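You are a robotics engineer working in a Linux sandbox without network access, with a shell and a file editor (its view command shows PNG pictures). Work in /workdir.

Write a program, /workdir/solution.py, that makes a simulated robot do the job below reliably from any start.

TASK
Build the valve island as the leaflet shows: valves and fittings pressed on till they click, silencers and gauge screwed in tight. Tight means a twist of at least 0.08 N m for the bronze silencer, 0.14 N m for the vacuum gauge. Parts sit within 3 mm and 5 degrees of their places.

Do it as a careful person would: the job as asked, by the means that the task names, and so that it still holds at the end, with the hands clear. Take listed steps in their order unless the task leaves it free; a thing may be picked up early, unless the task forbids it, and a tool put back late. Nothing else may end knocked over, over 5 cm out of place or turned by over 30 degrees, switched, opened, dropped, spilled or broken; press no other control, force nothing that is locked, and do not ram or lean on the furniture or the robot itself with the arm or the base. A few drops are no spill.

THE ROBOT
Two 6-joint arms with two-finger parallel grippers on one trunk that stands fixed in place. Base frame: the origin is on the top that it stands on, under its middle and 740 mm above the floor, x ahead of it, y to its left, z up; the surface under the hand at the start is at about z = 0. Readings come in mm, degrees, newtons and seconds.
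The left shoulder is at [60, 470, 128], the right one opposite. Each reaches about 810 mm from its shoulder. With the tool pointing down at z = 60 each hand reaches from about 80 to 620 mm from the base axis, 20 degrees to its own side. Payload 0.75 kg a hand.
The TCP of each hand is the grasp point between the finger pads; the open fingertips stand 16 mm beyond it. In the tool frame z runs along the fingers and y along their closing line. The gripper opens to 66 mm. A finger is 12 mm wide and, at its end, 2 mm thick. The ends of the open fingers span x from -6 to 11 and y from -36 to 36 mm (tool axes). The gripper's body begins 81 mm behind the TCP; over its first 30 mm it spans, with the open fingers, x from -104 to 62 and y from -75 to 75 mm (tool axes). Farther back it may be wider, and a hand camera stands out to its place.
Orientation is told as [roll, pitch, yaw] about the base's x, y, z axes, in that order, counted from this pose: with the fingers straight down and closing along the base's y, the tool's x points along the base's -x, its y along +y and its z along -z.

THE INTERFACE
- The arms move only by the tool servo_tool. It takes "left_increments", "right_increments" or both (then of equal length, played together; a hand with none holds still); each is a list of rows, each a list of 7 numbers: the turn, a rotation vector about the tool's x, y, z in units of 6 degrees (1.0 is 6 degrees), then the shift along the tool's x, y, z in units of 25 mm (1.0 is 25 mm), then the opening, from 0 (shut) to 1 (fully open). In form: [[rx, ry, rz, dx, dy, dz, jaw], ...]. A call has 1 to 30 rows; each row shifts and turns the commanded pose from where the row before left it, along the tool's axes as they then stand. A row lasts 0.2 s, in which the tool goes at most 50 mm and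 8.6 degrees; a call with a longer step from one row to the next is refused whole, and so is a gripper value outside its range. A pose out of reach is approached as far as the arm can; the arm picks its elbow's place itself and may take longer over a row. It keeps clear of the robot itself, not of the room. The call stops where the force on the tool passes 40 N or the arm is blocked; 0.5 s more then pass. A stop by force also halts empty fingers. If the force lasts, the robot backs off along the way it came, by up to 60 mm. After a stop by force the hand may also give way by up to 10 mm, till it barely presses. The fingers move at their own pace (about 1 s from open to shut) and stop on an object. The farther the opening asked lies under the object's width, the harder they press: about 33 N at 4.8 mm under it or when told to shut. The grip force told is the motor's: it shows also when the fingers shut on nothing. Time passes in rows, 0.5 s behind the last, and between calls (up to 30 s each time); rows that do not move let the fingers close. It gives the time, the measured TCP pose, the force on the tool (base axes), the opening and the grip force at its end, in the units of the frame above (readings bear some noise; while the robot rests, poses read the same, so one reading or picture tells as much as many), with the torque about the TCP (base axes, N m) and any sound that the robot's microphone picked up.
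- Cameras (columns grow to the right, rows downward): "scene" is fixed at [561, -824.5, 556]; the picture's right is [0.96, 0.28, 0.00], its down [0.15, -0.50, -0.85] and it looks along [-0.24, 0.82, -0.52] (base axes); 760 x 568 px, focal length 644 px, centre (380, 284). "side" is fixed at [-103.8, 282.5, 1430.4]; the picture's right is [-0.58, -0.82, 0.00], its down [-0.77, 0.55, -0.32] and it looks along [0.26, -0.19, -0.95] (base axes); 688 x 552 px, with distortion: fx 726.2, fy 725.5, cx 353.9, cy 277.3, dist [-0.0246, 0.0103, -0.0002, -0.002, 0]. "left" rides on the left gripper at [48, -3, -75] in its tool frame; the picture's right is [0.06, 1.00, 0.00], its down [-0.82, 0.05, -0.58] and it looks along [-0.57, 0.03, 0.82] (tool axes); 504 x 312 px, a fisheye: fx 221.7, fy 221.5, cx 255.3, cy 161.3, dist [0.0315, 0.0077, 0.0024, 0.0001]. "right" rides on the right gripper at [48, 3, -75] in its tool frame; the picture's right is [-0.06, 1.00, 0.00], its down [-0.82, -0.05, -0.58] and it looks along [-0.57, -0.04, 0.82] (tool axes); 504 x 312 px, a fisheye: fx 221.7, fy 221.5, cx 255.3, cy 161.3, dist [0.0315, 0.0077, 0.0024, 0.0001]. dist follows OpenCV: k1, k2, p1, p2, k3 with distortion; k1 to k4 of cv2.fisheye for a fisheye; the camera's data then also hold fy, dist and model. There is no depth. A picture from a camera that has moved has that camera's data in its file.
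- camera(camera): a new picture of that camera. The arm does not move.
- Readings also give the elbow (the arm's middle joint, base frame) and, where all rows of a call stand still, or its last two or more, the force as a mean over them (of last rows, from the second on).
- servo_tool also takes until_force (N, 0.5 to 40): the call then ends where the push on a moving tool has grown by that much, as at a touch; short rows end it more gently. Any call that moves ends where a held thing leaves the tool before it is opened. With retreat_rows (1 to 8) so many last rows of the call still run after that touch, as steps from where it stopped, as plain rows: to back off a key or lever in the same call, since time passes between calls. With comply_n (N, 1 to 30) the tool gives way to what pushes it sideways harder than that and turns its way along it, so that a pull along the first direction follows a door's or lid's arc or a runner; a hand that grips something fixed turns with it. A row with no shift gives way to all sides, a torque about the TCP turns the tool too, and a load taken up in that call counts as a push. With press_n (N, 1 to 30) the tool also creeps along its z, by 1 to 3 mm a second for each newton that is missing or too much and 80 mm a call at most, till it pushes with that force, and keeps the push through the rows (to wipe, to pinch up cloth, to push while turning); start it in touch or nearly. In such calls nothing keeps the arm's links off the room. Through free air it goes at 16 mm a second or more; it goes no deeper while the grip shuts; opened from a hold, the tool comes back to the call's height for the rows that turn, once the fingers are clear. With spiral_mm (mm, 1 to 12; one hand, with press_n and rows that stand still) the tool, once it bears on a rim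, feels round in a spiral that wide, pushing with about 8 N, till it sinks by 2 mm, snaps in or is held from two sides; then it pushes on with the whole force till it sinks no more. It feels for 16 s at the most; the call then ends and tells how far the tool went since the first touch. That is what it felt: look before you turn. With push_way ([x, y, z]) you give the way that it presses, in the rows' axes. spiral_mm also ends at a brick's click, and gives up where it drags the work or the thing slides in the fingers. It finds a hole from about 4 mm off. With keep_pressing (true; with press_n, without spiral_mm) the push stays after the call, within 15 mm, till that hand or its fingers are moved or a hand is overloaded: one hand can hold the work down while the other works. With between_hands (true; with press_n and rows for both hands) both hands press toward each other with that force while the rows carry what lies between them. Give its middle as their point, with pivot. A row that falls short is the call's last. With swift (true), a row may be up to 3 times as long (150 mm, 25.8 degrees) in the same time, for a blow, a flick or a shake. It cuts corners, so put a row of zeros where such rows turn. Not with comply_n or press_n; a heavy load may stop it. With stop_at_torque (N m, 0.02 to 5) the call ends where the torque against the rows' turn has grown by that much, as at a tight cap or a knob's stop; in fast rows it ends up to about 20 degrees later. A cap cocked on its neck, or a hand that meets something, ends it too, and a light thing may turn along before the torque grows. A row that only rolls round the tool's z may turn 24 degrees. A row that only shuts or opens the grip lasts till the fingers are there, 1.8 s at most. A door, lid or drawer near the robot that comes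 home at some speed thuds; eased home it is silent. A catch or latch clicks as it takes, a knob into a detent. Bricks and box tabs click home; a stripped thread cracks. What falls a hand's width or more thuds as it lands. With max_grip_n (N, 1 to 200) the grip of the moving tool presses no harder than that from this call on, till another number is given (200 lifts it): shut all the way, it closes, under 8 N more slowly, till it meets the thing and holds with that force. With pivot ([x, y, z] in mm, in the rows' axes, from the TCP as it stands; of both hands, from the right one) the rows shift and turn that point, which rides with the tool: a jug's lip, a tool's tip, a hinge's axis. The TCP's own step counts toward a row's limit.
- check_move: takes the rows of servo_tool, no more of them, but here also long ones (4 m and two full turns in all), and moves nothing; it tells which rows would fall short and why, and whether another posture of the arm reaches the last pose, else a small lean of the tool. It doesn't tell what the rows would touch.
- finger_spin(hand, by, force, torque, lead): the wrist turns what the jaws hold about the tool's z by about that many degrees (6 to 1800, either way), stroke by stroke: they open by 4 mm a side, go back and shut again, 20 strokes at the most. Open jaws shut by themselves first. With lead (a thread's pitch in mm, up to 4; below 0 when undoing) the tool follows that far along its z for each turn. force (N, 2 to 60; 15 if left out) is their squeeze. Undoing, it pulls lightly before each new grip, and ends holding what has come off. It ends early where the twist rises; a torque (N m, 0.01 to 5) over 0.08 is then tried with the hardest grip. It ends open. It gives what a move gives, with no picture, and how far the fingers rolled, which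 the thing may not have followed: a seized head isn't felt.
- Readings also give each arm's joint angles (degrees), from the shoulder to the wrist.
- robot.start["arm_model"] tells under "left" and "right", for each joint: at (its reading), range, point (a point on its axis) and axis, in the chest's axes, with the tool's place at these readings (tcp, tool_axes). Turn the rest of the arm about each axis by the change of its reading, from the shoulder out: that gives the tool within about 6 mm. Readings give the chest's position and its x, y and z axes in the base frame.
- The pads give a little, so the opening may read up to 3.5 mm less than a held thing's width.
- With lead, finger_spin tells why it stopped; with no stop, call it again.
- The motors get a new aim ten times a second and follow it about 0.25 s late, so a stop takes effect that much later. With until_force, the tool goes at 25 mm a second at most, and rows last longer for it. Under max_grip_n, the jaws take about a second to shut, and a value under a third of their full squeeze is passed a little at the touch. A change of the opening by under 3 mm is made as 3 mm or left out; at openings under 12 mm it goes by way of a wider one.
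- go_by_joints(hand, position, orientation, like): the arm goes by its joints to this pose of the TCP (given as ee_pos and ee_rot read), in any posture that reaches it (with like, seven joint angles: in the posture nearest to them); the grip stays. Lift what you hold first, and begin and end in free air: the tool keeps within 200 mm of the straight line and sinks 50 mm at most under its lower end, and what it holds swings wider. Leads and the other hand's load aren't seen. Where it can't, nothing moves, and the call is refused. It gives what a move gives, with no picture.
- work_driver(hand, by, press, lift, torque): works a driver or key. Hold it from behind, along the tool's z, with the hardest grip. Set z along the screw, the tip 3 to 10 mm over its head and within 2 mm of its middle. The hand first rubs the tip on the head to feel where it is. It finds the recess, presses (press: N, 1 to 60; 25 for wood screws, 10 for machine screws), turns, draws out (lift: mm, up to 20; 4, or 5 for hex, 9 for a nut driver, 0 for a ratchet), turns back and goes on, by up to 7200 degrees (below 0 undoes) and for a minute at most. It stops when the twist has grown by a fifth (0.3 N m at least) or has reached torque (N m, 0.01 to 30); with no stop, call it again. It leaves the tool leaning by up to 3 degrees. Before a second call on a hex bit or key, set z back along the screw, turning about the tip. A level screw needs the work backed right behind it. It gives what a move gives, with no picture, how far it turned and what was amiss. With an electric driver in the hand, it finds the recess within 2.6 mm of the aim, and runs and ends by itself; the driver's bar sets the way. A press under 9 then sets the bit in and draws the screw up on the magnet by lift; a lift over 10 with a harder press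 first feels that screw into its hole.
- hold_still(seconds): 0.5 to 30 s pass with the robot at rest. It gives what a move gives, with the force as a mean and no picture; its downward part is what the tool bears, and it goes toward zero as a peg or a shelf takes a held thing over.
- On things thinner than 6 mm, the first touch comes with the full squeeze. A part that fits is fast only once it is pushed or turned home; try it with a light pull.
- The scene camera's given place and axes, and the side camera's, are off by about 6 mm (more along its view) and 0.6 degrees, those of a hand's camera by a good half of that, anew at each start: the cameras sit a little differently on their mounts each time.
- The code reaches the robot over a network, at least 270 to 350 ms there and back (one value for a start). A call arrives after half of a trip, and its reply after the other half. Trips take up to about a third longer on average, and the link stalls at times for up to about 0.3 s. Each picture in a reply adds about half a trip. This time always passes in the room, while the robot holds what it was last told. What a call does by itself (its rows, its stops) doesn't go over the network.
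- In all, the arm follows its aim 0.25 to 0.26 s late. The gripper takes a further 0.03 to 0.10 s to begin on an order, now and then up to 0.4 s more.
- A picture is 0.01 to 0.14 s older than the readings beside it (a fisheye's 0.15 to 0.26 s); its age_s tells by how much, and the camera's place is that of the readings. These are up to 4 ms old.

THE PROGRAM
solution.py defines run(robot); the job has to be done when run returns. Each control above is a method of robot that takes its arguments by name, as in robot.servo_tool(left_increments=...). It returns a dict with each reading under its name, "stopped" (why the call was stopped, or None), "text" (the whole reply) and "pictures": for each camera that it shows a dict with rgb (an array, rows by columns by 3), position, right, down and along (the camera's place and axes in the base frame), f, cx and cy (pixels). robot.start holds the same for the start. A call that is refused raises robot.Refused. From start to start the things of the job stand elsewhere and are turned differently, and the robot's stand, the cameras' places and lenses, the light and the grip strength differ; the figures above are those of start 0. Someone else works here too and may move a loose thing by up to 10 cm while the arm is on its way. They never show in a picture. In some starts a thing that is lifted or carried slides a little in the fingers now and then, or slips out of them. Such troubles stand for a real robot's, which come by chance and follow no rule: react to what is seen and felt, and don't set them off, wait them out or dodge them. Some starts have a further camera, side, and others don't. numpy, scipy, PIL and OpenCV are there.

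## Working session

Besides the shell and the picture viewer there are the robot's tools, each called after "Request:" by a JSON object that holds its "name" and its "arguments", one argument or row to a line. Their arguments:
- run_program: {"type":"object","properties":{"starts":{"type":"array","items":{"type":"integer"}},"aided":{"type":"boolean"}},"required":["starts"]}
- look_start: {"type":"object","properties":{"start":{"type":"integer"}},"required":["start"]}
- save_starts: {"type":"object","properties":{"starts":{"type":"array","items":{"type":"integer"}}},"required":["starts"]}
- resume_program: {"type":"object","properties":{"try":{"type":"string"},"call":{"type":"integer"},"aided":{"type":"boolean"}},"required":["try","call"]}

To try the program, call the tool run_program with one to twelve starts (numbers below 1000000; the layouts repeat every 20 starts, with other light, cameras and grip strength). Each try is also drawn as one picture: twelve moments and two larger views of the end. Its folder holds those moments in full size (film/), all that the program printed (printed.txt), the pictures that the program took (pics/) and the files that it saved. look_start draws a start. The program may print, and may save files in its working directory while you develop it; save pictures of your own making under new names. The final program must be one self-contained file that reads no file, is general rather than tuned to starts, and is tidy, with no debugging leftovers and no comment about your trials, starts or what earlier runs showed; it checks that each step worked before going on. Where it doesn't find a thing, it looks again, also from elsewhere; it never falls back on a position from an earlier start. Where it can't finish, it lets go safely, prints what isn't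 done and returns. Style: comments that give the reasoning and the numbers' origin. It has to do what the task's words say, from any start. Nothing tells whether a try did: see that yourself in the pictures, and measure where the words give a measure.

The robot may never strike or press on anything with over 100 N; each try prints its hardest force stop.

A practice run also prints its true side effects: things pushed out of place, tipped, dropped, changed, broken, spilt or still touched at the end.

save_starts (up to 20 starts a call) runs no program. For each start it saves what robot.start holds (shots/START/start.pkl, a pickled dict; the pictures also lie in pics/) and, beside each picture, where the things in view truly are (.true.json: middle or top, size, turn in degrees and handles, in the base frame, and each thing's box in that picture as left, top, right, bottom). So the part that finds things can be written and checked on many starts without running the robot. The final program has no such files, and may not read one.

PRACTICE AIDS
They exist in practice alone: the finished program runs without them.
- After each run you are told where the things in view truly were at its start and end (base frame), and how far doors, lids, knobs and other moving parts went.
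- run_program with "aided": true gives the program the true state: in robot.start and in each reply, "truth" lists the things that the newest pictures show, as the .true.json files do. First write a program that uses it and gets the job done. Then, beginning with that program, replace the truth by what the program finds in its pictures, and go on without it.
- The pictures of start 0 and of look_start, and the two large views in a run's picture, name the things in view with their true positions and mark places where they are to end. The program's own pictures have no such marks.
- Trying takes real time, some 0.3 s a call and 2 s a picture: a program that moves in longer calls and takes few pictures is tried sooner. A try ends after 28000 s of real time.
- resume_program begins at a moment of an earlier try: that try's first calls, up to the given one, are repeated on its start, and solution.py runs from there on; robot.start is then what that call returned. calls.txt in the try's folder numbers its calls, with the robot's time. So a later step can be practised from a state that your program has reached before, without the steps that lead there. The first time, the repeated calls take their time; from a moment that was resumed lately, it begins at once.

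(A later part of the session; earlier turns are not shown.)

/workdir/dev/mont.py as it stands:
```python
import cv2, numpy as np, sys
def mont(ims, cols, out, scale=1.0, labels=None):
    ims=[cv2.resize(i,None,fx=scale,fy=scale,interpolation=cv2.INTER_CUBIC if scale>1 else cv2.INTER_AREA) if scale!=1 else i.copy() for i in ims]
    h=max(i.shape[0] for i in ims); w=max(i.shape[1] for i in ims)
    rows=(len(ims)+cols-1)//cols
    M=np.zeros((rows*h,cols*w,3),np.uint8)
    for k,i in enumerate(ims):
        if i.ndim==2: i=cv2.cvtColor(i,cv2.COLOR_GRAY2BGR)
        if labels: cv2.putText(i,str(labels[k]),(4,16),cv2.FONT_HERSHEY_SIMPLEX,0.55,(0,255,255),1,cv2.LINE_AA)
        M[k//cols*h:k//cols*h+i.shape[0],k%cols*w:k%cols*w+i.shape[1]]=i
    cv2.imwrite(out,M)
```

```bash
cd /workdir && cat src/e_room.py src/f_find.py
```

```text
# ---------------------------------------------------------------- keeping clear

def opening(width, grade):
    """How far to open for a part; the more room there is, the wider."""
    return min(FULL_GAP, width + max(5, 3 * grade))


class Room:
    """All that stands on the bench as a map of heights. What is clear at one height is then clear above it, too."""

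    CELL, CORNER, CELLS = 2.0, np.array([-200.0, -1000.0]), (520, 1000)
    # Margins (mm): of the fingers sideways and downward, then of the rest of the hand. The least lets a fingertip graze.
    GRADES = ((0, -0.7, 3, 2), (2, 0.4, 4, 3), (4, 0.5, 6, 6), (6, 0.5, 10, 10))
    CLOSE, HOVER, UNDER_WAY = (6, 3, 8, 6), (10, 6, 10, 10), (14, 18, 20, 20)

    def __init__(self, ground, bodies):
        """ground is a height or a map of heights; bodies are the corners of convex things that stand on it."""
        self.heights, self.grown = np.full(self.CELLS, ground, np.float32), {}
        for corners in bodies:
            cells = (corners[:, :2] - self.CORNER) / self.CELL
            first = np.clip(np.floor(cells.min(0)), 0, np.array(self.CELLS) - 1).astype(int)
            covered = np.zeros(np.clip(np.ceil(cells.max(0)) + 1, 1, self.CELLS).astype(int) - first, np.uint8)
            cv2.fillConvexPoly(covered, cv2.convexHull(np.int32((cells - first)[:, ::-1] * 8)), 1, shift=3)
            i, j = (np.argwhere(covered) + first).T
            roofs = ConvexHull(corners, qhull_options="QJ").equations
            roofs = np.unique(roofs[roofs[:, 2] > 0.3].round(4), axis=0)
            tops = -((np.c_[i, j] * self.CELL + self.CORNER) @ roofs[:, :2].T + roofs[:, 3]) / roofs[:, 2]
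            self.heights[i, j] = np.maximum(self.heights[i, j], tops.min(1, initial=corners[:, 2].max()))

    @classmethod
    def places(cls, z=0.0):
        """The middles of all cells."""
        return np.dstack([np.indices(cls.CELLS).transpose(1, 2, 0) * cls.CELL + cls.CORNER, np.full(cls.CELLS, z)])

    def height(self, points, margin=0):
        """The greatest height within margin of each point, or with a negative margin the least."""
        if margin not in self.grown:
            reach = np.arange(-int(abs(margin) / self.CELL), int(abs(margin) / self.CELL) + 1) * self.CELL
            disc = np.uint8(np.hypot(reach, reach[:, None]) < abs(margin) + 0.9)
            self.grown[margin] = (cv2.erode if margin < 0 else cv2.dilate)(self.heights, disc)
        i, j = (np.clip((points[..., k] - self.CORNER[k]) / self.CELL + 0.5, 0, self.CELLS[k] - 1).astype(int) for k in (0, 1))
        return self.grown[margin][i, j]

    def floor(self, points):
        """The height that a part at each point would lie on: narrow things such as sockets don't count."""
        if "floor" not in self.grown:
            self.grown["floor"] = cv2.morphologyEx(self.heights, cv2.MORPH_OPEN, np.ones((13, 13)))
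        return self.height(points, "floor")

    def sunk(self, points):
        """How deep a resting body's points seem to lie in what bears it: the calibration errs by up to 3 mm in height."""
        return float(np.clip((self.height(points, -4) - points[:, 2]).max(), -1.5, 3))

    def headroom(self, tools, points, margin):
        """For each pose, how far points that ride with it stay above all within margin of them."""
        found = []
        for part in np.array_split(np.float32(tools).reshape(-1, 4, 4), np.size(tools) // 4000 + 1):
            placed = np.float32(points) @ part[:, :3, :3].transpose(0, 2, 1) + part[:, None, :3, 3]
            found.append((placed[..., 2] - self.height(placed, margin)).min(1))
        return np.concatenate(found)

    def spare(self, tools, gap, margins, load=None):
        """For each tool pose, how far the hand (and the points of its load) could sink and still keep the margins."""
        fingers = np.vstack(both_fingers(FINGER_SKIN, gap) + ([] if load is None else [load]))
        return np.minimum(self.headroom(tools, HAND_SKIN, margins[2]) - margins[3],
                          self.headroom(tools, fingers, margins[0]) - margins[1])

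    def clear(self, tools, gap, margins, load=None):
        return self.spare(tools, gap, margins, load) > 0

    def knee_is_free(self, arm, q):
        """An upper arm that leans back puts its knee, 300 mm up and 80 mm thick, behind the shoulder."""
        waist, lean = np.radians(np.nan_to_num([SIGN[arm.side] * q[..., 0], q[..., 1]]))
        knee = shoulder_of(arm.side) + 300 * np.stack([np.sin(lean) * np.cos(waist), np.sin(lean) * np.sin(waist), np.cos(lean)], -1)
        return self.height(knee, 56) < knee[..., 2]

    def allows(self, arm, q):
        return ((q >= JOINT_LOW) & (q <= JOINT_HIGH)).all(-1) & self.knee_is_free(arm, q)

    def grade(self, tools, width):
        """For each tool pose the best grade of clearance (0 for none) that it keeps while it closes on a width."""
        grades = np.where(self.clear(tools, width, self.GRADES[0]), 0, -1)
        for number, margins in enumerate(self.GRADES):
            left = np.flatnonzero(grades == number)
            grades[left] += self.clear(tools[left], opening(width, number + 1), margins)
        return grades.clip(0)

    def route(self, arm, goal, gaps, load):
        """The joint angles to pass on the way to goal: while rising as far as is needed, crossing, and coming down."""
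        def is_clear(start, end, margins):
            count = int(np.abs((end - start) * [1, 1, 1, 0.5, 0.5, 0.3]).max() / 1.5) + 2
            path = np.linspace(start, end, count)
            tools = np.array([forward(arm.side, q + arm.offset) for q in path])
            return self.knee_is_free(arm, path[2:-2]).all() and all(self.clear(tools, gap, margins, load).all() for gap in gaps)

        def lifted(q):
            """The postures straight above q; where the arm can't keep the tool's lean, shoulder or elbow lift it."""
            tool, found = forward(arm.side, q + arm.offset), {0: q}
            for lift in (20, 40, 70, 110, 160, 230):
                bent = q - [[0, lift / 7, 0, 0, 0, 0], [0, 0, lift / 5, 0, 0, 0]]
                choices = np.vstack([arm.joints_for(shift(z=lift) @ tool), bent.clip(JOINT_LOW, JOINT_HIGH)])
                choices = choices[self.allows(arm, choices) & (np.abs(choices - q).max(1) < 60)]
                found.update({lift: choice for choice in choices[:1]})
            return found

        starts, ends = lifted(arm.q), lifted(goal)
        for first, last in sorted(((a, b) for a in starts for b in ends), key=lambda pair: sum(pair) + 0.1 * max(pair)):
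            if is_clear(starts[first], ends[last], self.UNDER_WAY):
                return [starts[first]] * (first > 0), [ends[last]], [goal] * (last > 0)
        # Lifting is no help against a wall, so there the way leads round by some posture to the side.
        postures = (arm.q + goal) / 2 + np.random.default_rng(0).normal([0, -15, 0, 0, 0, 0], [20, 15, 20, 20, 15, 50], (300, 6))
        postures = postures[self.allows(arm, postures)]
        postures = postures[np.argsort(np.abs(postures - arm.q).sum(1) + np.abs(postures - goal).sum(1))]
        for margins in (self.CLOSE, self.GRADES[0]):
            for posture in postures:
                if is_clear(arm.q, posture, margins) and is_clear(posture, goal, self.CLOSE):
                    return [], [posture, goal], []
        raise Trouble("no free way")

    def travel(self, arm, goal, gap=None, load=None):
        """Takes an arm to goal. The fingers go to a new opening on the way, while the hand is up."""
        if not np.isfinite(goal).all():
            raise Trouble("a place is out of reach")
        changing = gap is not None and abs(gap - arm.gap) > 3
        rise, cross, descend = self.route(arm, goal, [arm.gap, gap] if changing else [arm.gap], load)
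        if changing:
            done = not rise or arm.swing(rise)
            arm.jaw = min(1.0, gap / FULL_GAP)
            done = done and arm.swing(cross, rest=2) and (not descend or arm.swing(descend, rest=1))
        else:
            done = arm.swing(rise + cross + descend, rest=1)
        if not done:
            raise Trouble("the arm was stopped on its way")

    def free_spots(self, wishes):
        """For each wished place the nearest one with 70 mm of bare bench all round."""
        places = self.places()[::5, ::5].reshape(-1, 3)
        places = places[self.height(places, 70) < 1]
        return [places[np.linalg.norm(places[:, :2] - wish, axis=1).argmin()] for wish in wishes]

    def in_sight(self, eyes, targets):
        """For each eye and target, whether nothing that is higher than the target's place stands between them."""
        lines = targets[:, None] + (eyes[:, None] - targets)[:, :, None] * np.linspace(0.08, 1, 16)[:, None]
        tops = self.height(lines, 4)
        return ((lines[..., 2] > tops) | (tops <= self.height(targets, 4)[:, None] + 1)).all(2)

    def showing(self, views, point, count):
        """Up to count of the pictures that show a point and what is round it, from near and from different sides."""
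        eyes = np.array([view.camera[:3, 3] for view in views]).reshape(-1, 3)
        round_it = point + 14 * np.vstack([np.eye(3), -np.eye(3)])
        worth = (np.array([view.is_free(view.project(round_it)).mean() ** 3 for view in views])
                 * self.in_sight(eyes, point[None])[:, 0] / np.linalg.norm(eyes - point, axis=1) ** 2
                 * unit(eyes - point)[:, 2])
        chosen, least = [], 0.08 * worth.max(initial=0)
        while len(chosen) < count and worth.max(initial=0) > least:
            best = worth.argmax()
            chosen.append(views[best])
            worth *= np.minimum(1, 2 * np.linalg.norm(unit(eyes - point) - unit(eyes[best] - point), axis=1))
        return chosen

    def viewpoints(self, arm, targets, count, distances, taken=()):
        """Joint angles from which the hand's camera sees each of the targets from count well spread sides.

        Pictures already taken count too. A target shows best just above the fingertips, some 12 to 22 degrees over
        the picture's middle.
        """
        random, tries = np.random.default_rng(int(arm.reply["clock"])), 600 + 10 * len(targets)
        aims = targets[random.integers(len(targets), size=tries)]
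        turns = (Rotation.from_euler("z", heading((aims - shoulder_of(arm.side)).T)[:, None], degrees=True)
                 * Rotation.from_rotvec(random.normal(0, [16, 22, 0], (tries, 3)), degrees=True)
                 * Rotation.from_euler("z", random.uniform(-130, 130, (tries, 1)), degrees=True))
        tools = np.tile(FINGERS_DOWN, (tries, 1, 1))
        tools[:, :3, :3] = turns.as_matrix() @ FINGERS_DOWN[:3, :3]
        cameras = tools @ arm.mount
        rays = unit(np.c_[random.uniform(-0.35, 0.35, tries), random.uniform(-0.4, -0.2, tries), np.ones(tries)])
        tools[:, :3, 3] = (aims - (cameras[:, :3, :3] @ rays[..., None])[..., 0] * random.uniform(*distances, (tries, 1))
                           - cameras[:, :3, 3])
        q = arm.joints_for(tools)
        good = self.allows(arm, q) & (np.abs(q[:, 3]) < 70)
        good[good] = self.clear(tools[good], FULL_GAP, self.UNDER_WAY)
        q, cameras = q[good], np.array([view.camera for view in taken] + list(tools[good] @ arm.mount)).reshape(-1, 4, 4)

        sights = targets - cameras[:, None, :3, 3]
        local = unit(sights @ cameras[:, :3, :3])
        shown = ((local[..., 1] < -0.08) & (local[..., 1] > -0.55) & (local[..., 2] > 0.68) & (unit(sights)[..., 2] < -0.6)
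                 & (np.linalg.norm(sights, axis=2) < 1.3 * distances[1]) & self.in_sight(cameras[:, :3, 3], targets))
        sights, novelty, seen = unit(sights), np.full(shown.shape, 0.8), np.zeros(len(targets))
        chosen, at = [], arm.q
        for step in range(len(cameras) * bool(len(q))):
            best = step
            if step >= len(taken):
                gain = (novelty * shown * (seen < count))[len(taken):].sum(1)
                if gain.max() < 0.1 + 0.008 * len(targets):
                    break
                best = (gain / gain.max() - np.abs(q - at).max(1) / 320).argmax()
                at = q[best]
                chosen.append(at)
                best += len(taken)
            seen += shown[best] * (novelty[best] > 0.1)
            novelty = np.where(shown[best], np.minimum(novelty, np.linalg.norm(sights - sights[best], axis=2)), novelty)
        return chosen


# ---------------------------------------------------------------- finding things by colour and outline

# Each material's mean and spread, measured against the trays' grey so that a camera's cast and gain drop out:
# warmth (blue to orange), tint (red to green), brightness (all as logarithms) and speckle.
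COLOURS = {
    "tray": ((0.00, 0.00, 0.0, 0.09), (0.025, 0.015, 0.35, 0.06)),
    "wood": ((0.40, 0.00, 0.0, 0.10), (0.06, 0.02, 0.35, 0.06)),
    "white": ((0.11, -0.015, 0.2, 0.11), (0.04, 0.015, 0.5, 0.07)),
    "black": ((0.08, -0.015, -1.1, 0.14), (0.09, 0.04, 0.35, 0.08)),
    "bronze": ((0.32, -0.015, -0.3, 0.32), (0.08, 0.025, 0.4, 0.05)),
    "brass": ((0.71, 0.20, -0.5, 0.24), (0.15, 0.07, 0.45, 0.12)),
    "seal": ((0.95, -0.36, -0.45, 0.12), (0.15, 0.07, 0.3, 0.09)),
    "blue": ((-0.48, -0.12, -0.9, 0.23), (0.14, 0.06, 0.45, 0.09)),
    "tote": ((-0.13, 0.00, -0.9, 0.10), (0.06, 0.03, 0.45, 0.07)),
}
LAYERS = list(COLOURS) + ["metal", "hole"]


def tones(view):
    logs = np.log(view.image + 6)
    grey = np.log(view.rgb.astype(np.float32).mean(2) + 6)
    speckle = cv2.medianBlur(np.abs(cv2.GaussianBlur(grey, (0, 0), 0.7) - cv2.GaussianBlur(grey, (0, 0), 2)), 5)
    mix = np.float32([[0.617, -0.787, 0], [0.170, 1.404, 1], [-0.787, -0.617, 0]])
    return np.dstack([logs @ mix, np.sqrt(speckle)])


def tray_grey(views):
    """The trays' tone in one camera. The bench's wood is the commonest warm tone, and the trays are 0.4 colder."""
    values = np.vstack([tones(view)[::3, ::3][view.free[::3, ::3] > 0] for view in views])
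    mode = np.array([0.4, 0.0, 0.0])
    for widths in ((0.12, 0.08, 0.05, 0.04), (0.04, 0.03, 0.02, 0.02)):
        for width in widths:
            weight = np.exp(-0.5 * ((values[:, :2] - mode[:2]) ** 2).sum(1) / width ** 2)
            mode = weight @ values[:, :3] / (weight.sum() + 1e-9)
        found, mode = mode, mode - [0.4, 0, 0]
    return np.r_[found, 0]


def materials(view):
    """For each of LAYERS a picture of the evidence for it, from -1 to 1; it is 0 where nothing can be seen."""
    if view.layers is None:
        values = tones(view) - np.float32(view.arm.grey)
        odds = np.array([(1 + (((values - np.float32(mean)) / np.float32(spread)) ** 2).sum(2) / 8) ** -6 / np.prod(spread)
                         for mean, spread in COLOURS.values()])
        chances = dict(zip(COLOURS, odds / (odds.sum(0) + 1)))
        # An overexposed pixel has lost its tone, and the sharp edges of black things pass for speckle.
        burnt = np.clip((view.image.max(2) - 236) / 12, 0, 1) * (view.image.min(2) > 205)
        chances = {name: chance * (1 - burnt) + burnt * (name == "white") for name, chance in chances.items()}
        chances["black"] += 0.7 * chances["bronze"] * np.clip(-0.8 - 2 * values[..., 2], 0, 1)
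        # Bare metal mirrors what is round it, so its colour tells little; a hole's tells nothing.
        chances["metal"] = 0.5 + 0.3 * (chances["white"] + chances["bronze"]) - 0.2 * (chances["tray"] + chances["wood"])
        chances["hole"] = np.full_like(chances["metal"], 0.5)
        view.layers = np.array([(2 * cv2.GaussianBlur(chances[name], (0, 0), 0.8) - 1) * view.free for name in LAYERS],
                               np.float16)
    return view.layers


def colour_match(kind, poses, views):
    """For each pose, how well the pictures have the part's colours where it would show: from -1 to 1."""
    points, normals, layers, areas = kind.patches
    total = np.zeros(len(poses))
    for view in views:
        local = np.float32(inverse(view.camera) @ poses)
        placed = points @ local[:, :3, :3].transpose(0, 2, 1) + local[:, None, :3, 3]
        shown = np.maximum(0, -(unit(placed) * (normals @ local[:, :3, :3].transpose(0, 2, 1))).sum(2)) * areas
        pixels = (view.pixels(placed) + 0.5).astype(int)
        evidence = materials(view)
        total += (shown * evidence[layers, pixels[..., 1].clip(0, evidence.shape[1] - 1),
                                   pixels[..., 0].clip(0, evidence.shape[2] - 1)]).sum(1)
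    return total / max(len(views), 1) / (areas.sum() / 4)       # on average a body shows a quarter of its surface's area


def colour_votes(names, radius, points, views, known):
    """For each point the share of some colours within radius of it, on average over the near and steep views.

    Where one of the known bodies shows, a picture has no say.
    """
    votes, total = np.zeros(len(points)), np.full(len(points), 0.3)
    for view in views:
        sights = points - view.camera[:3, 3]
        distance = np.linalg.norm(sights, axis=1)
        near = np.flatnonzero((distance < 340) & (sights[:, 2] < -0.6 * distance) & (sights @ view.camera[:3, 2] > 0))
        if len(near):
            free = view.free.copy()
            for corners in known:
                view.paint(free, corners, 0)
            pixels = view.project(points[near])
            weight = (200 / distance[near]) ** 2 * sample(free, pixels)
            colour = free * sum(np.float32(materials(view)[LAYERS.index(name)]) + 1 for name in names) / 2
            blur = radius * view.focal[0] / np.percentile(distance[near], 25)
            votes[near] += weight * sample(cv2.GaussianBlur(colour, (0, 0), blur), pixels)
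            total[near] += weight
    return votes / total


def jostle(poses, spread, about):
    """Each pose moved at random by about spread, along and round the axes of about."""
    steps = np.random.default_rng(len(poses)).normal(0, spread, (len(poses), 6))
    moves = np.tile(np.eye(4), (len(poses), 1, 1))
    moves[:, :3, :3], moves[:, :3, 3] = Rotation.from_rotvec(steps[:, 3:], degrees=True).as_matrix(), steps[:, :3]
    return poses @ about @ moves @ inverse(about)


def refine(kind, pose, views, spread, about, blockers=()):
    """A part's pose near a guess, by its edges, and that pose's merit. Above 0.7 it is sure, under 0.5 wrong.

    The merit is the share of edges found, with half of the colour match added.
    """
    pose, share, _ = max((fit_edges(views, kind.shape, pose @ rot_z(spin), spread, (5, 4, 3, 2, 1.5), rot_z(-spin) @ about, blockers)
                          for spin in kind.spins), key=lambda fit: fit[1])
    return pose, share + 0.5 * float(colour_match(kind, pose[None], views)[0])


def locate(kind, poses, views, spread, about, blockers=()):
    """As refine, from many guesses. The best climb to where the colours fit, and the edges decide among them."""
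    poses = poses[np.argsort(-colour_match(kind, poses, views))[:14]]
    for stage in range(8):
        tried = jostle(np.repeat(poses, 24, 0), np.minimum(spread, [3.5] * 3 + [17] * 3) * 0.75 ** stage, about)
        tried = tried.reshape(-1, 24, 4, 4)
        tried[:, 0] = poses
        scores = colour_match(kind, tried.reshape(-1, 4, 4), views).reshape(-1, 24)
        poses = tried[np.arange(len(poses)), scores.argmax(1)][np.argsort(-scores.max(1))[:13 - stage]]
    fits = []
    for pose in poses:
        if all(kind.apart(pose, other) > 3 for other, _ in fits):
            fits.append(refine(kind, pose, views, np.minimum(spread, [3] * 3 + [9] * 3), about, blockers))
    return max(fits, key=lambda fit: fit[1])


def search(kind, near, views, floor, blockers=()):
    """As locate, for a part that may be turned any way and whose heart is near a point, over a floor of some height."""
    spread = [3 + 0.25 * kind.blur] * 3 + [120] * 3
    poses = jostle(np.tile(shift(*near) @ inverse(kind.heart), (2400, 1, 1)), spread, kind.heart)
    # Half of the tries lie as the part would on a level floor.
    rests = np.array([shift(*near[:2], floor) @ rot_z(yaw) @ rest for rest in kind.lies for yaw in range(0, 360, 6)])
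    rests[:, :2, 3] -= (rests @ kind.heart)[:, :2, 3] - near[:2]
    poses[::2] = jostle(rests[np.arange(1200) % len(rests)], spread[:3] + [5, 5, 5], kind.heart)
    return locate(kind, poses, views, spread, kind.heart, blockers)


def track(kind, guess, views, spread, about):
    """As refine; if the part is not within spread of the guess any more, a wider search is made."""
    pose, merit = refine(kind, guess, views, spread, about)
    if merit < 0.65:
        wide = 3 * np.array(spread)
        other, other_merit = locate(kind, jostle(np.tile(guess, (1000, 1, 1)), wide, about), views, wide, about)
        print("      track wide", round(merit, 2), round(other_merit, 2), round(kind.apart(pose, other), 1))  #DBG
        if other_merit > merit + 0.12:
            return other, other_merit
    return pose, merit
```

```bash
cd /workdir && cat src/c_model.py src/d_view.py
```

```text
# ---------------------------------------------------------------- shapes

class Solid:
    """A convex prism along z, with the colour that it has in pictures. A round one shows no upright creases."""

    def __init__(self, outline, low, high, colour, is_round=False):
        self.outline, self.low, self.high = np.array(outline, float), low, high
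        self.flat = high - low < 0.1        # a mere mark on a face: it looks up, or down if it lies at or under z = 0
        self.colour, self.is_round = colour, is_round
        along = unit(np.roll(self.outline, -1, 0) - self.outline)
        sides = np.c_[along[:, 1], -along[:, 0], np.zeros(len(along))]
        self.normals = np.vstack([sides, [0, 0, 1], [0, 0, -1]])
        self.depths = np.r_[(sides[:, :2] * self.outline).sum(1), high, -low]
        self.corners = np.array([(x, y, z) for z in (low, high) for x, y in self.outline])

    def edge_samples(self, spacing):
        """Rows of: point, tangent, the normals of the two faces that meet there, and whether it is a crease."""
        rows, count = [], len(self.outline)
        for i, corner in enumerate(self.outline):
            following = self.outline[(i + 1) % count]
            edges = [((*corner, self.high), (*following, self.high), count, True),
                     ((*corner, self.low), (*following, self.low), count + 1, True),
                     ((*corner, self.low), (*corner, self.high), (i - 1) % count, not self.is_round)]
            for start, end, other, crease in ([edges[self.high <= 0]] if self.flat else edges):
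                start, end = np.array(start), np.array(end)
                n = max(1, round(np.linalg.norm(end - start) / spacing))
                rows += [np.r_[start + (end - start) * (k + 0.5) / n, unit(end - start), self.normals[i],
                               self.normals[other], crease] for k in range(n)]
        return np.array(rows)


def box(x0, x1, y0, y1, low, high, colour):
    return Solid([(x0, y0), (x1, y0), (x1, y1), (x0, y1)], low, high, colour)


def rod(radius, low, high, colour, x=0.0, y=0.0, sides=20):
    angles = np.arange(sides) * 2 * np.pi / sides
    return Solid(np.c_[x + radius * np.cos(angles), y + radius * np.sin(angles)], low, high, colour, sides > 8)


def mark(radius, z, x=0.0, y=0.0, colour="hole"):
    return rod(radius, z - 0.01, z, colour, x, y, 14 if radius < 8 else 32)


def rounded_plate(half_x, half_y, radius, thickness, colour):
    angles = np.radians([90 * quarter + step for quarter in range(4) for step in (0, 30, 60, 90)])
    middles = np.repeat([(1, 1), (-1, 1), (-1, -1), (1, -1)], 4, 0) * [half_x - radius, half_y - radius]
    return Solid(middles + radius * np.c_[np.cos(angles), np.sin(angles)], 0, thickness, colour, True)


class Shape:
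    """Solids in one frame, with points on their edges to be found in pictures."""

    def __init__(self, solids, spacing=1.5):
        self.solids = solids
        samples = [s.edge_samples(max(spacing, np.ptp(s.outline, axis=0).max() / 50)) for s in solids]
        self.owner = np.concatenate([np.full(len(rows), i) for i, rows in enumerate(samples)])
        rows = np.vstack(samples)
        self.points, self.tangents, self.face_a, self.face_b = (rows[:, i:i + 3] for i in (0, 3, 6, 9))
        self.crease = rows[:, 12] > 0
        self.flat = np.array([s.flat for s in solids])[self.owner]

    def inside(self, points, margin):
        """For each solid, which points lie within margin of it."""
        return np.array([(points @ s.normals.T - s.depths).max(1) < margin for s in self.solids])

    def patches(self, count):
        """About count like patches of the surface: their middles, normals, colours and area."""
        random, found = np.random.default_rng(0), []
        bodies = [s for s in self.solids if not s.flat]
        for solid in bodies:
            hull = ConvexHull(solid.corners)
            corners = solid.corners[hull.simplices]
            areas = np.linalg.norm(np.cross(corners[:, 1] - corners[:, 0], corners[:, 2] - corners[:, 0]), axis=1)
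            pick = random.choice(len(areas), int(hull.area), p=areas / areas.sum())     # one to a square millimetre
            points = (random.dirichlet([1, 1, 1], len(pick))[..., None] * corners[pick]).sum(1)
            normals, colours = hull.equations[pick, :3], np.full(len(pick), solid.colour, object)
            for other, covered in zip(self.solids, self.inside(points + 0.1 * normals, 0.0) | self.inside(points, 0.02)
                                      & np.array([[s.flat] for s in self.solids])):
                colours[covered] = other.colour if other.flat else None
            found += [row for row in zip(points, normals, colours) if row[2]]
        points, normals, colours = (np.array(column) for column in zip(*found))
        chosen, apart = [], np.full(len(points), np.inf)
        while len(chosen) < count:
            chosen.append(apart.argmax())
            apart = np.minimum(apart, np.linalg.norm(points + 2 * normals - (points + 2 * normals)[chosen[-1]], axis=1))
        nearest = np.linalg.norm((points + 2 * normals)[:, None] - (points + 2 * normals)[chosen], axis=2).argmin(1)
        return points[chosen], normals[chosen], colours[chosen], np.bincount(nearest, minlength=count)

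    def hides(self, points, eye, owner=None):
        """Which points lie behind one of the solids (other than their own) as seen from eye."""
        hidden = np.zeros(len(points), bool)
        for i, solid in enumerate(self.solids):
            if not solid.flat:
                rate = (eye - points) @ solid.normals.T + 1e-9
                cross = (solid.depths - 0.15 - points @ solid.normals.T) / rate
                inside = (np.where(rate < 0, cross, 0).max(1).clip(0) < np.where(rate > 0, cross, 1).min(1).clip(None, 1))
                hidden |= inside if owner is None else inside & (owner != i)
        return hidden

    def seen_from(self, eye):
        """The indices of the edge points that show from eye, and whether each lies on its solid's outline."""
        a, b = (((eye - self.points) * face).sum(1) > 0 for face in (self.face_a, self.face_b))
        shown = np.flatnonzero(np.where(self.flat, b, (a != b) | (a & b & self.crease)))
        shown = shown[~self.hides(self.points[shown], eye, self.owner[shown])]
        return shown, (a != b)[shown] | self.flat[shown]


# The manifold block, measured in pictures from all sides. Its x runs along it toward the robot's right, its y away
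# from the robot, and z = 0 is the bench.
BLOCK_TOP = 35.0
STATIONS = (-66.0, -22.0, 22.0, 66.0)
FITTING_ROW, THICK_ROW, THIN_ROW = -36.0, 2.0, 34.0
SILENCER_PORTS, GAUGE_PORT = ((-122.0, 28.0), (-122.0, -28.0)), (122.0, 0.0)
BLOCK = Shape([box(-159.4, 159.4, -64.7, 64.7, 2.8, 7.3, "plate"), box(-145, 145, -55, 55, 7.3, BLOCK_TOP, "metal")]
              + [rod(4.15, BLOCK_TOP, 48.8, "brass", x, THICK_ROW, 14) for x in STATIONS]
              + [rod(2.8, BLOCK_TOP, 48.8, "brass", x, THIN_ROW, 12) for x in STATIONS]
              + [mark(4.3, BLOCK_TOP, x, FITTING_ROW) for x in STATIONS]
              + [mark(5.1, BLOCK_TOP, x, y) for x, y in (*SILENCER_PORTS, GAUGE_PORT)], 2.0)

# The parts, measured in close views. Each has z up as it is fitted, and its origin in the face that it is seated on.
SEAL = Shape([rounded_plate(12, 28, 4.4, 3.7, "seal")] + [mark(5.15, z, 0, y) for y in (-16, 16) for z in (0, 3.7)])
VALVE = Shape([box(-10.8, 10.8, -27.9, 27.9, 0, 30, "white"), box(-10.5, 10.5, 2.8, 27.6, 30, 53.5, "black"),
               rod(3.4, 30, 32.3, "blue", 0, -16, 10), mark(5.8, 0, 0, -16), mark(3.8, 0, 0, 16)])
FITTING = Shape([rod(3.75, -9.3, 0, "brass"), rod(7.9, 0, 17, "metal"), rod(7, 17, 20.8, "blue"), mark(3, 20.8)], 1.2)
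SILENCER = Shape([rod(4.3, -7.8, 0, "brass"), rod(11.5, 0, 8, "brass", sides=6), rod(9.5, 8, 37.2, "bronze")])
GAUGE = Shape([rod(4.3, -7.8, 0, "brass"), rod(8.05, 0, 13.8, "brass", sides=6), rod(20.7, 13.8, 34, "black", sides=36),
               mark(18.8, 34, colour="white")])


def tray(radius, bore, places):
    """A kit's tray with its row of sockets, in a frame that is turned like the block's."""
    return Shape([box(-119.5, 119.5, -129.5, 129.5, 0, 8, "tray")]
                 + [solid for x in places for solid in (rod(radius, 8, 21.5, "tray", x, -50), mark(bore, 21.5, x, -50))], 3.0)


# What else stands on the bench, in a row with the block: the shape that shows, what stands on that (the bars under
# the seals, the cloth, the hoses), and about how far to the block's left it is to be sought.
FURNITURE = {
    "tote": (Shape([rounded_plate(105, 149.5, 8, 90, "tote")], 4.0), [box(-85, 85, -130, 130, 0, 115, "tote")], -580),
    "right tray": (tray(9.3, 5.6, (-75, -10, 70)), [], -315),
    "left tray": (tray(8, 4.6, (-84, -28, 28, 84)), [box(x - 5, x + 5, 35, 85, 8, 16, "tray") for x in (-84, -28, 28, 84)], 315),
    "hose tray": (Shape([box(-108, 108, -154.5, 154.5, 0, 7, "tray")], 4.0), [box(-100, 100, -140, 145, 0, 22, "tray")], 580),
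}

# The leaflet's board, with its origin in the middle of its lower edge. It leans back to 60 degrees.
LEAFLET = Shape([box(-211.5, 211.5, 0, 302, 0.01, 0.02, "white")], 6.0)
LEAFLET_LEAN = shift(z=4) @ rot_z(-90) @ rot_x(60)


def slabs(*sections):
    """The corners of a body that is given by rectangles (z, x0, x1, y0, y1)."""
    return np.array([(x, y, z) for z, x0, x1, y0, y1 in sections for x in (x0, x1) for y in (y0, y1)], float)


def skin(corners, spacing):
    """Points about spacing apart all over the convex hull of some corners."""
    points = [corners]
    for a, b, c in corners[ConvexHull(corners).simplices]:
        n = int(2 * max(np.linalg.norm(b - a), np.linalg.norm(c - a), np.linalg.norm(c - b)) / spacing) + 1
        i, j = np.tril_indices(n + 1)
        points.append(a + np.outer(n - i, b - a) / n + np.outer(j, c - a) / n)
    points = np.vstack(points)
    return np.vstack([corners, points[np.unique(np.round(points / spacing), axis=0, return_index=True)[1]]])


# The gripper in the tool's frame, measured with the hand cameras. A finger's y counts from half the opening; the
# fingers are wedges that meet at their tips.
FINGER = [slabs((15.5, -1.7, 8.6, 0, 2), (-20, -15, 15.5, 3.7, 19), (-37, -21.5, 18.5, 5.4, 26)),
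          slabs((-37, -21.5, 19, 5.4, 26), (-43, -23.5, 25.5, 6, 28.5), (-50, -25, 27, 6.7, 28.5), (-58, -25, 23, 7.5, 29)),
          slabs((-57, -25, 19, 7.5, 29), (-80, -25, 19, 7.5, 40))]
FINGER_EDGES = (((7.0, 0.08, 15.2), (-0.2, 0.08, 15.4), 8), ((-2.6, 0.33, 13.0), (-24.1, 6.3, -45.5), 24),
                ((8.5, 2.95, 13.1), (15.15, 17.75, -20.5), 20))       # from, to, number of points
HAND = [slabs((-78, -33, 27, -73, 73), (-105, -33, 27, -73, 73)),                                   # rail
        slabs((-68, 52, 54, -12, 12), (-80, 27, 63, -12, 12), (-93, 27, 50, -12, 12)),              # camera
        slabs((-94, -105, -103, -22, 22), (-116, -115, -35, -22, 22), (-136, -80, -35, -22, 22)),   # bracket
        slabs((-100, -42, 20, -25, 25), (-140, -42, 42, -42, 42), (-228, -36, 36, -36, 36))]        # wrist
FINGER_SKIN = np.vstack([skin(corners, spacing) for corners, spacing in zip(FINGER, (4, 6, 8))])
HAND_SKIN = np.vstack([skin(corners, spacing) for corners, spacing in zip(HAND, (10, 8, 10, 18))])


def both_fingers(points, gap):
    return [(points + [0, gap / 2, 0]) * [1, side, 1] for side in (-1, 1)]


# ---------------------------------------------------------------- pictures

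def sample(image, pixels):
    """The image at pixels of any shape, interpolated."""
    flat = np.asarray(pixels, np.float32).reshape(-1, 2)
    padded = np.pad(flat, ((0, -len(flat) % 1024 + (0 if len(flat) else 1024)), (0, 0))).reshape(-1, 1024, 2)
    values = cv2.remap(image, padded, None, cv2.INTER_LINEAR, borderMode=cv2.BORDER_REPLICATE)
    return values.reshape(-1, *image.shape[2:])[:len(flat)].reshape(*np.shape(pixels)[:-1], *image.shape[2:])


class View:
    """A hand camera's picture with the pose that it was taken from."""

    def __init__(self, picture, arm):
        self.arm, self.q, self.gap = arm, arm.q.copy(), arm.gap
        self.rgb = picture["rgb"]
        self.focal, self.centre = np.array([picture["f"], picture["fy"]]), np.array([picture["cx"], picture["cy"]])
        self.dist = picture["dist"]
        self.image = cv2.GaussianBlur(self.rgb.astype(np.float32), (0, 0), 0.7)
        self.update()

    def update(self):
        """Works out the camera's pose, and where the fingers show, from the arm's newest calibration."""
        self.tool = forward(self.arm.side, self.q + self.arm.offset)
        self.camera, self.layers = self.tool @ self.arm.mount, None
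        rows, columns = np.indices(self.rgb.shape[:2])
        # The fisheye's image circle fades out beyond 246 px.
        self.inside = np.hypot(columns - self.centre[0], rows - self.centre[1]) < 246
        self.inside[[0, 1, -2, -1]] = False
        fingers = np.zeros(self.rgb.shape[:2], np.uint8)
        for part in FINGER:
            for corners in both_fingers(part, self.gap):
                self.paint(fingers, apply(self.tool, corners), 1)
        self.free = (self.inside & (cv2.dilate(fingers, np.ones((5, 5))) == 0)).astype(np.float32)

    def paint(self, canvas, corners, value):
        """Fills in where a convex body shows."""
        local = apply(inverse(self.camera), corners)
        local[:, 2] = np.maximum(local[:, 2], 2)
        rim = local[cv2.convexHull(np.float32(local[:, :2] / local[:, 2:]), returnPoints=False)[:, 0]]
        rim = rim[:, None] + (np.roll(rim, -1, 0) - rim)[:, None] * np.arange(0, 1, 0.125)[:, None]
        cv2.fillPoly(canvas, [np.int32(self.pixels(rim.reshape(-1, 3)) * 8)], value, shift=3)

    def bend(self, angle):
        square = angle * angle
        return 1 + square * (self.dist[0] + square * (self.dist[1] + square * (self.dist[2] + square * self.dist[3])))

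    def pixels(self, points):
        """Where points given in the camera's frame show."""
        radius = np.hypot(points[..., 0], points[..., 1]) + 1e-9
        angle = np.arctan2(radius, points[..., 2])
        return points[..., :2] * (angle * self.bend(np.minimum(angle, 1.4)) / radius)[..., None] * self.focal + self.centre

    def project(self, points):
        return self.pixels(apply(inverse(self.camera), points))

    def rays(self, pixels):
        """The directions in the base frame that pixels look along."""
        flat = (np.asarray(pixels, float) - self.centre) / self.focal
        radius = np.linalg.norm(flat, axis=-1) + 1e-9
        angle = radius
        for _ in range(6):
            angle = radius / self.bend(angle)
        rays = np.concatenate([flat * (np.sin(angle) / radius)[..., None], np.cos(angle)[..., None]], -1)
        return rays @ self.camera[:3, :3].T

    def is_free(self, pixels):
        return sample(self.free, pixels) > 0.99

    def outline(self, shape, pose, blockers=()):
        """The shape's edge points that can be seen: their indices, pixels and unit normals in the picture."""
        local = inverse(self.camera) @ pose
        shown, outer = shape.seen_from(inverse(local)[:3, 3])
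        points = shape.points[shown]
        pixels = self.pixels(apply(local, points))
        along = unit(self.pixels(apply(local, points + 0.5 * shape.tangents[shown])) - pixels)
        keep = self.is_free(pixels)
        for other, other_pose in blockers:
            keep &= ~other.hides(apply(inverse(other_pose) @ pose, points), apply(inverse(other_pose), self.camera[:3, 3]))
        return shown[keep], pixels[keep], np.c_[-along[:, 1], along[:, 0]][keep], outer[keep]

    def find_edges(self, pixels, normals, reach):
        """For each pixel the offset of the likeliest edge along its normal, and a weight from the edge's strength."""
        steps = np.arange(-reach - 1, reach + 1.01, 0.5)
        line = pixels[:, None] + steps[:, None] * normals[:, None]
        across = np.c_[-normals[:, 1], normals[:, 0]][:, None]
        colours = sum(sample(self.image, line + k * across) for k in (-1, 0, 1)) / 3
        # Grain grows with the root of the brightness, so edges are weighed against that.
        slope = np.linalg.norm(colours[:, 2:] - colours[:, :-2], axis=2) * 10 / np.sqrt(colours.mean(2)[:, 1:-1] + 20)
        before, here, after = slope[:, :-2], slope[:, 1:-1], slope[:, 2:]
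        steps = steps[2:-2]
        merit = np.where((here >= after) & (here > before), np.minimum(here, 25 + 0.1 * here), 0)
        merit *= np.exp(-0.5 * (steps / (0.7 * reach)) ** 2)
        best = merit.argmax(1)
        a, b, c = (values[np.arange(len(pixels)), best] for values in (before, here, after))
        offset = steps[best] + 0.5 * np.clip(0.5 * (a - c) / np.minimum(a - 2 * b + c, -1e-6), -1, 1)
        return offset, np.where(merit.max(1) > 0, np.clip((b - 3) / 12, 0, 1), 0)


def fit_edges(views, shape, pose, spread, reaches=(6, 4, 3, 2, 1.5), about=np.eye(4), blockers=(), prior=None):
    """Moves a shape till its edges lie on those of the pictures.

    spread is how far the pose may stray from prior (or from where it starts), along and round the axes of about,
    which is a pose in the shape's frame. Returns the pose, the share of the edge points that were found within a
    pixel, and the pose's covariance.
    """
    back = inverse(about)
    pose, prior = pose @ about, (pose if prior is None else prior) @ about
    stiffness = np.diag(2 / np.array(spread, float) ** 2)
    for reach in reaches:
        found = []
        for view in views:
            shown, pixels, normals, _ = view.outline(shape, pose @ back, blockers)
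            if len(shown) >= 8:
                offset, weight = view.find_edges(pixels, normals, reach)
                found.append((view, apply(back, shape.points[shown]), normals, (pixels * normals).sum(1) + offset, weight))
        if not found:
            return pose @ back, 0.0, np.eye(6) * 1e4

        def misses(pose):
            return np.concatenate([goal - (view.project(apply(pose, points)) * normals).sum(1)
                                   for view, points, normals, goal, _ in found])

        weight = np.concatenate([entry[4] for entry in found])
        miss = misses(pose)
        slopes = np.stack([(miss - misses(pose @ nudge)) / 0.01 for nudge in NUDGES], 1)
        for _ in range(3):
            trust = weight / (1 + (miss / (0.25 * reach + 0.1)) ** 2)
            pose = pose @ from_vector(np.linalg.solve(
                slopes.T @ (slopes * trust[:, None]) + stiffness,
                slopes.T @ (trust * miss) - stiffness @ to_vector(inverse(prior) @ pose)))
            miss = misses(pose)
    # Edges are found to 0.3 px, but neighbouring points err alike, so each counts as if it erred by a whole pixel.
    return (pose @ back, float((weight * (np.abs(miss) < 1)).mean()),
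            np.linalg.inv(slopes.T @ (slopes * trust[:, None]) + 1e-4 * np.eye(6)))


NUDGES = [from_vector(0.01 * row) for row in np.eye(6)]


def best_views(views, shape, pose, count=8):
    """The pictures that show most of a shape's edges, and from nearest."""
    def worth(view):
        points = apply(pose, shape.points[view.outline(shape, pose)[0]])
        return (1 / ((points - view.camera[:3, 3]) ** 2).sum(1)).sum()

    return sorted(views, key=worth, reverse=True)[:count]


def edge_maps(view):
    """For eight directions, how strongly a picture changes that way near each pixel."""
    slope_x, slope_y = (cv2.Sobel(view.image, -1, *order) / 8 for order in ((1, 0), (0, 1)))
    level = np.sqrt(view.image.mean(2) + 20) / 10
    maps = np.stack([cv2.GaussianBlur(np.minimum(np.linalg.norm(slope_x * np.cos(a) + slope_y * np.sin(a), axis=2) / level, 8)
                                      * view.free, (0, 0), 2.2) for a in np.arange(8) * np.pi / 8])
    return maps - 0.6 * maps.mean(0)        # clutter has edges every way, and so scores little


def sweep(views, shape, pose, spans, spread, blockers=()):
    """Finds a big thing that stands on the bench, within spans (x, y and turn) of pose. Returns what fit_edges does.

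    All places are tried in steps of 5 mm and 2 degrees, and the five where most edges show are fitted.
    """
    xs, ys, turns = (np.arange(-span, span + 0.1, step) for span, step in zip(spans, (5, 5, 2)))
    places = np.stack(np.meshgrid(xs, ys, 0, indexing="ij"), -1).reshape(-1, 3)
    scores = np.zeros((len(turns), len(places)))
    for view in views:
        maps, to_camera = edge_maps(view), inverse(view.camera)
        moves = np.float32(places @ to_camera[:3, :3].T)[:, None]
        for row, turn in zip(scores, turns):
            local = to_camera @ turned(pose, turn)
            shown = shape.seen_from(inverse(local)[:3, 3])[0]
            shown = shown[::len(shown) // 150 + 1]
            points = apply(local, shape.points[shown])
            along = view.pixels(points + shape.tangents[shown] @ local[:3, :3].T) - view.pixels(points)
            way = np.round(np.arctan2(along[:, 0], -along[:, 1]) / np.pi * 8).astype(int) % 8
            pixels = (view.pixels(np.float32(points) + moves) + 0.5).astype(int)
            row += maps[way, pixels[..., 1].clip(0, maps.shape[1] - 1), pixels[..., 0].clip(0, maps.shape[2] - 1)].sum(1)
    scores = scores.reshape(len(turns), len(xs), len(ys))
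    peaks = np.argwhere(scores == maximum_filter(scores, 3))
    return max((fit_edges(views, shape, shift(xs[i], ys[j]) @ turned(pose, turns[k]), spread, (7, 6, 5, 4, 3, 2, 2, 1.5),
                          blockers=blockers) for k, i, j in peaks[np.argsort(-scores[tuple(peaks.T)])[:5]]),
               key=lambda fit: fit[1])


def find_mount(views):
    """The camera's pose in the tool's frame, from where the fingers' dark edges show in an arm's pictures."""
    told = views[0].arm.told_mount
    points = np.vstack([np.linspace(start, end, count) for start, end, count in FINGER_EDGES])
    ahead = points + np.vstack([np.tile(unit(np.subtract(end, start)), (count, 1)) for start, end, count in FINGER_EDGES])
    outward = np.tile(np.repeat([-1, -1, 1], [count for _, _, count in FINGER_EDGES]), 2) * np.repeat([1, -1], len(points))

    def edges(view, x):
        here, there = (view.pixels(apply(inverse(told @ from_vector(x)), np.vstack(both_fingers(p, view.gap))))
                       for p in (points, ahead))
        return here, unit(there - here)[:, ::-1] * [-1, 1] * outward[:, None]

    def contrast(x):
        pairs = [(view, *edges(view, x)) for view in views[:3]]
        return sum(np.minimum(sample(view.image, pixels + 2 * normals) - sample(view.image, pixels - 2 * normals), 40).sum()
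                   for view, pixels, normals in pairs)

    grid = [np.r_[dx, dy, dz, 0, 0, 0] for dx in np.arange(-6, 7) for dy in np.arange(-6, 7, 1.5) for dz in (-4, 0, 4)]
    x = max(grid, key=contrast)
    for reach in (6, 4, 3, 2, 1.5):
        found = []
        for view in views:
            pixels, normals = edges(view, x)
            offset, weight = view.find_edges(pixels, normals, reach)
            found.append((view, normals, (pixels * normals).sum(1) + offset, weight * (pixels[:, 1] < 305)))
        x = least_squares(lambda x: np.concatenate(
            [weight * (goal - (edges(view, x)[0] * normals).sum(1)) for view, normals, goal, weight in found]
            + [x / [20, 20, 20, 0.4, 0.4, 0.4]]), x, loss="cauchy", f_scale=0.2 * reach, xtol=1e-4).x
    return told @ from_vector(x)


def calibrate(arms, sightings, block):
    """Finds each arm's joint offsets and camera mount, and the block's place, from sightings of the block.

    sightings has for each view the block's pose in its camera's frame and that pose's covariance. The block lies level
    on the bench, which ties all to the base frame. Returns the block's pose and each sighting's miss in standard
    deviations.
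    """
    def unpack(x):
        return ({arm: (x[12 * i:12 * i + 6], arm.told_mount @ from_vector(x[12 * i + 6:12 * i + 12]))
                 for i, arm in enumerate(arms)}, shift(x[-3], x[-2]) @ rot_z(x[-1]))

    # On top of a sighting's own error comes that of the readings, some 0.3 mm and 0.06 degrees at the block.
    scales = [np.linalg.inv(np.linalg.cholesky(covariance + np.diag([0.3] * 3 + [0.06] * 3) ** 2))
              for _, covariance in sightings.values()]

    def misses(x):
        state, place = unpack(x)
        return np.array([scale @ to_vector(inverse(forward(view.arm.side, view.q + state[view.arm][0])
                                                   @ state[view.arm][1] @ seen) @ place)
                         for (view, (seen, _)), scale in zip(sightings.items(), scales)])

    def finger_misses(x):
        state, _ = unpack(x)
        return np.concatenate([to_vector(shift(*-FINGERTIP) @ state[arm][1] @ inverse(arm.finger_mount) @ shift(*FINGERTIP))
                               / [0.3, 0.15, 0.5, 0.3, 0.6, 0.3] for arm in arms])

    spread = np.tile([1.5, 1, 1, 3, 3, 3, 4, 4, 4, 0.35, 0.35, 0.35], len(arms))
    start = np.concatenate([np.r_[arm.offset, to_vector(inverse(arm.told_mount) @ arm.mount)] for arm in arms]
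                           + [block[:2, 3], [heading(block[:3, 0])]])
    x = least_squares(lambda x: np.r_[misses(x).ravel(), finger_misses(x), x[:-3] / spread], start, loss="soft_l1",
                      f_scale=2.0, xtol=1e-5, ftol=1e-4).x
    state, place = unpack(x)
    for arm in arms:
        arm.offset, arm.mount = state[arm]
    return place, np.sqrt((misses(x) ** 2).mean(1))
```

```bash
cd /workdir && cat dev/off.py; tail -50 runs/019_start23/printed.txt | head -28 | cut -c1-250; grep -n -B12 -A6 "arm was stopped on its way" runs/019_start21/printed.txt | cut -c1-300; grep -n -B6 -A6 "not where it was" runs/019_start26/printed.txt | cut -c1-300
```

```text
# offline helpers: rebuild Views from logs
import sys; sys.path.insert(0,'/workdir/dev')
import pickle, numpy as np, cv2, time, glob, json
from lib import *
from mont import mont
np.set_printoptions(suppress=True, linewidth=170, precision=2)
class FakeArm:
    def __init__(s, side, told, offset=None, mount=None):
        s.side, s.told_mount = side, told
        s.offset = np.zeros(6) if offset is None else offset
        s.mount = s.finger_mount = told if mount is None else mount
    @property
    def tool(s): return forward(s.side, s.q + s.offset)
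def folder(run): return (glob.glob(f'/workdir/runs/{run}') + glob.glob(f'/workdir/runs/{run}*'))[0]
def load(run):
    d = folder(run); L = pickle.load(open(d + '/log.pkl', 'rb'))
    files = sorted((f for f in glob.glob(d + '/pics/*.png') if not f.split('/')[-1].startswith('000_')), key=lambda f: int(f.split('/')[-1].split('_')[0]))
    cams = [e for e in L if e['kind'] in ('cam', 'skip')]
    for e, f in zip(cams, files[len(files) - len(cams):]): e['file'] = f
    return L
def view_of(e, arm=None):
    a = arm or FakeArm(e['h'], e['told'], e['offset'], e['mount'])
    a.q, a.gap = e['q'], e['gap']
    pic = e['pic'] if 'rgb' in e['pic'] else dict(e['pic'], rgb=cv2.imread(e['file'])[:, :, ::-1].copy())
    v = View(pic, a); v.entry = e
    return v
def bright(rgb, gamma=0.7):
    return (np.clip(rgb[:, :, ::-1] / 255.0 * 1.1, 0, 1) ** gamma * 255).astype(np.uint8)
def draw(v, items, scale=3, box=None, gamma=0.7, dots=True):
    im = cv2.resize(bright(v.rgb, gamma), None, fx=scale, fy=scale, interpolation=cv2.INTER_CUBIC)
    allp = []
    for k, (shape, pose) in enumerate(items):
        _, px, _, _ = v.outline(shape, pose)
        allp.append(px)
        if dots:
            for p in px: cv2.circle(im, tuple(np.int32(((p + 0.5) * scale - 0.5) * 16)), 12, [(0, 255, 0), (0, 0, 255), (255, 0, 255)][k % 3], -1, cv2.LINE_AA, 4)
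    if box:
        c = v.project(items[0][1][:3, 3]) if not len(allp[0]) else (allp[0].min(0) + allp[0].max(0)) / 2
        im = cv2.getRectSubPix(im, (int(box * scale),) * 2, tuple(float(round(x)) for x in c * scale))
    return im
def session(run):
    """Views of a start-up run with the final calibration."""
    L = load(run); cal = [e for e in L if e['kind'] == 'cal'][0]; arms = {}; V = []
    n = L.index(cal)
    for i, e in enumerate(L):
        if e['kind'] == 'cam':
            h = e['h']
            if h not in arms: arms[h] = FakeArm(h, e['told'], *cal['arms'][h][:2])
            v = view_of(e, arms[h]); v.stage = 'cal' if i < n else 'survey'; V.append(v)
    for h, a in arms.items(): a.grey = tray_grey([v for v in V if v.arm is a])
    truth = {}
    for v in V:
        for t in v.entry['truth'] or []:
            if not any(t['name'] == n and np.linalg.norm(np.subtract(t['centre'], c)) < 12 for n, c in truth): truth[t['name'], tuple(t['centre'])] = t
    return V, cal['block'], arms, list(truth.values())
def calls_of(run, late=True):
    """Calls with 'cmd' = the command after the call (run 017 logged the one before)."""
    C = [e for e in load(run) if e['kind'] == 'call']
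    for h in ('left', 'right'):
        D = [e for e in C if e['h'] == h]
        for e, n in zip(D, D[1:] + [D[-1]]): e['cmd'] = n['command'] if late else e['command']
    return C
    hover 0.92 0.4
      funnel [ 0.74  0.09 -0.13] [-0.13 -0.18  0.13]
    down [1.65 0.22 0.31] [0.3 2.8 6. ]
    shut 14.5 16 [-0.32 -0.33  0.24]
    in hand 0.84 [ 0.1   0.02  0.23  0.19 -0.27  0.19] 14.5
    in hand 1.0 [-0.12 -0.03 -0.15 -0.08 -0.73 -0.03] 14.5
    block 0.78 [ 0.06  1.07 -0.22 -0.13 -0.12 -0.09]
      funnel [-0.4  -0.74  0.44] [-0.45 -0.27 -0.04]
   STOP ['clock: 315.7', 'the left tool went since the first touch: [-0.3, 0.8, -7.3]', 'stopped in row 2 (left hand): it sank and bears again, or is held from two sides; the commanded pose is now the measured one']
    seek ['clock: 315.7', 'the left tool went since the first touch: [-0.3, 0.8, -7.3]', 'stopped in row 2 (left hand): it sank and bears again, or is held from two sides; the commanded pose is now the measured one']
    SEEK 24 4 t 4.5 [ 0.62 -0.22  0.65] [-1.   1.7  4. ] set() q [ 78.  43.  75. -53.  77. -64.]
    after [ 0.63 -0.19  0.74] [0.9 1.5 0.3]
      heard snap in ['nudge', 'push', 'bring'] 327.1
    push 27 [-1.7 -3.2 22.1] {'snap'}
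Trouble: a straight move is out of reach.
Trouble: no free way.
  [call 173 pic 28]
Trouble: no free way.
Trouble: no free way.
  [call 175 pic 28]
Trouble: no free way.
Trouble: no free way.
  [call 177 pic 28]
Trouble: no free way.
Trouble: no free way.
  [call 179 pic 28]
Trouble: no free way.
Trouble: no free way.
84-    block 0.7 [-0.18 -1.19 -0.4  -0.03  0.01  0.04]
85-    inspect push-in fitting 0.92 [-0.06  0.29  0.33  0.48  0.66 -3.24]
86-  [call 202 pic 42]
87-    examine push-in fitting 0.8 [273.35 420.79  15.51] 1.9
88-      near left tray 0.67 [-0.76 -1.03 -0.1 ]
89-MOVE push-in fitting 3 left bench cost 17.6 16 28 leans [1. 0.] t 408.3
90-    hover 0.94 1.0
91-      funnel [-0.25  0.17  0.14] [ 0.18 -0.18 -0.27]
92-    down [ 0.02 -0.26 -0.32] [0.5 0.3 1.4]
93-    shut 14.6 16 [-0.95  0.02 -1.27]
94-    in hand 0.89 [ 0.19  0.33 -1.24  0.28  0.12  0.19] 14.6
95-   STOP ['clock: 436.2', 'stopped in row 11 (left hand): the held thing left the tool; the commanded pose is now the measured one']
96:Trouble: the arm was stopped on its way.
97-    follow block 0.77 [ 0.45 -0.61  0.15  0.27  0.32  0.12]
98-  spotted push-in fitting [329.6  271.42   8.56] 0.94
99-  [call 245 pic 57]
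100-    examine push-in fitting 0.88 [328.95 271.4    8.07] 1.0
101-      near left tray 0.66 [0.09 0.8  0.31]
102-MOVE push-in fitting 3 left bench cost 18.1 16 28 leans [15.  0.] t 496.0
45-    in hand 0.96 [ 0.29  0.1  -0.56  0.04  0.44 -0.1 ] 14.5
46-    set -0.41633028381165715 [ 0.3 -2.   1.7]
47-  [call 112 pic 20]
48-    examine push-in fitting 0.96 [242.95  -3.47   6.89] 1.5
49-MOVE push-in fitting 1 right seat cost 10.2 16 28 leans [40. 50.] t 171.8
50-    hover 0.37 0.9
51:Trouble: a push-in fitting is not where it was.
52-    follow block 0.69 [-0.99 -0.47  0.53  0.29 -0.16 -0.13]
53-  [call 146 pic 34]
54-    examine push-in fitting 0.86 [242.7   -2.39   8.61] 0.9
55-MOVE push-in fitting 1 right seat cost 10.2 16 28 leans [40. 50.] t 303.9
56-    hover 0.73 0.9
57-      funnel [ 0.16 -0.02 -0.41] [ 0.24  0.19 -0.14]
```

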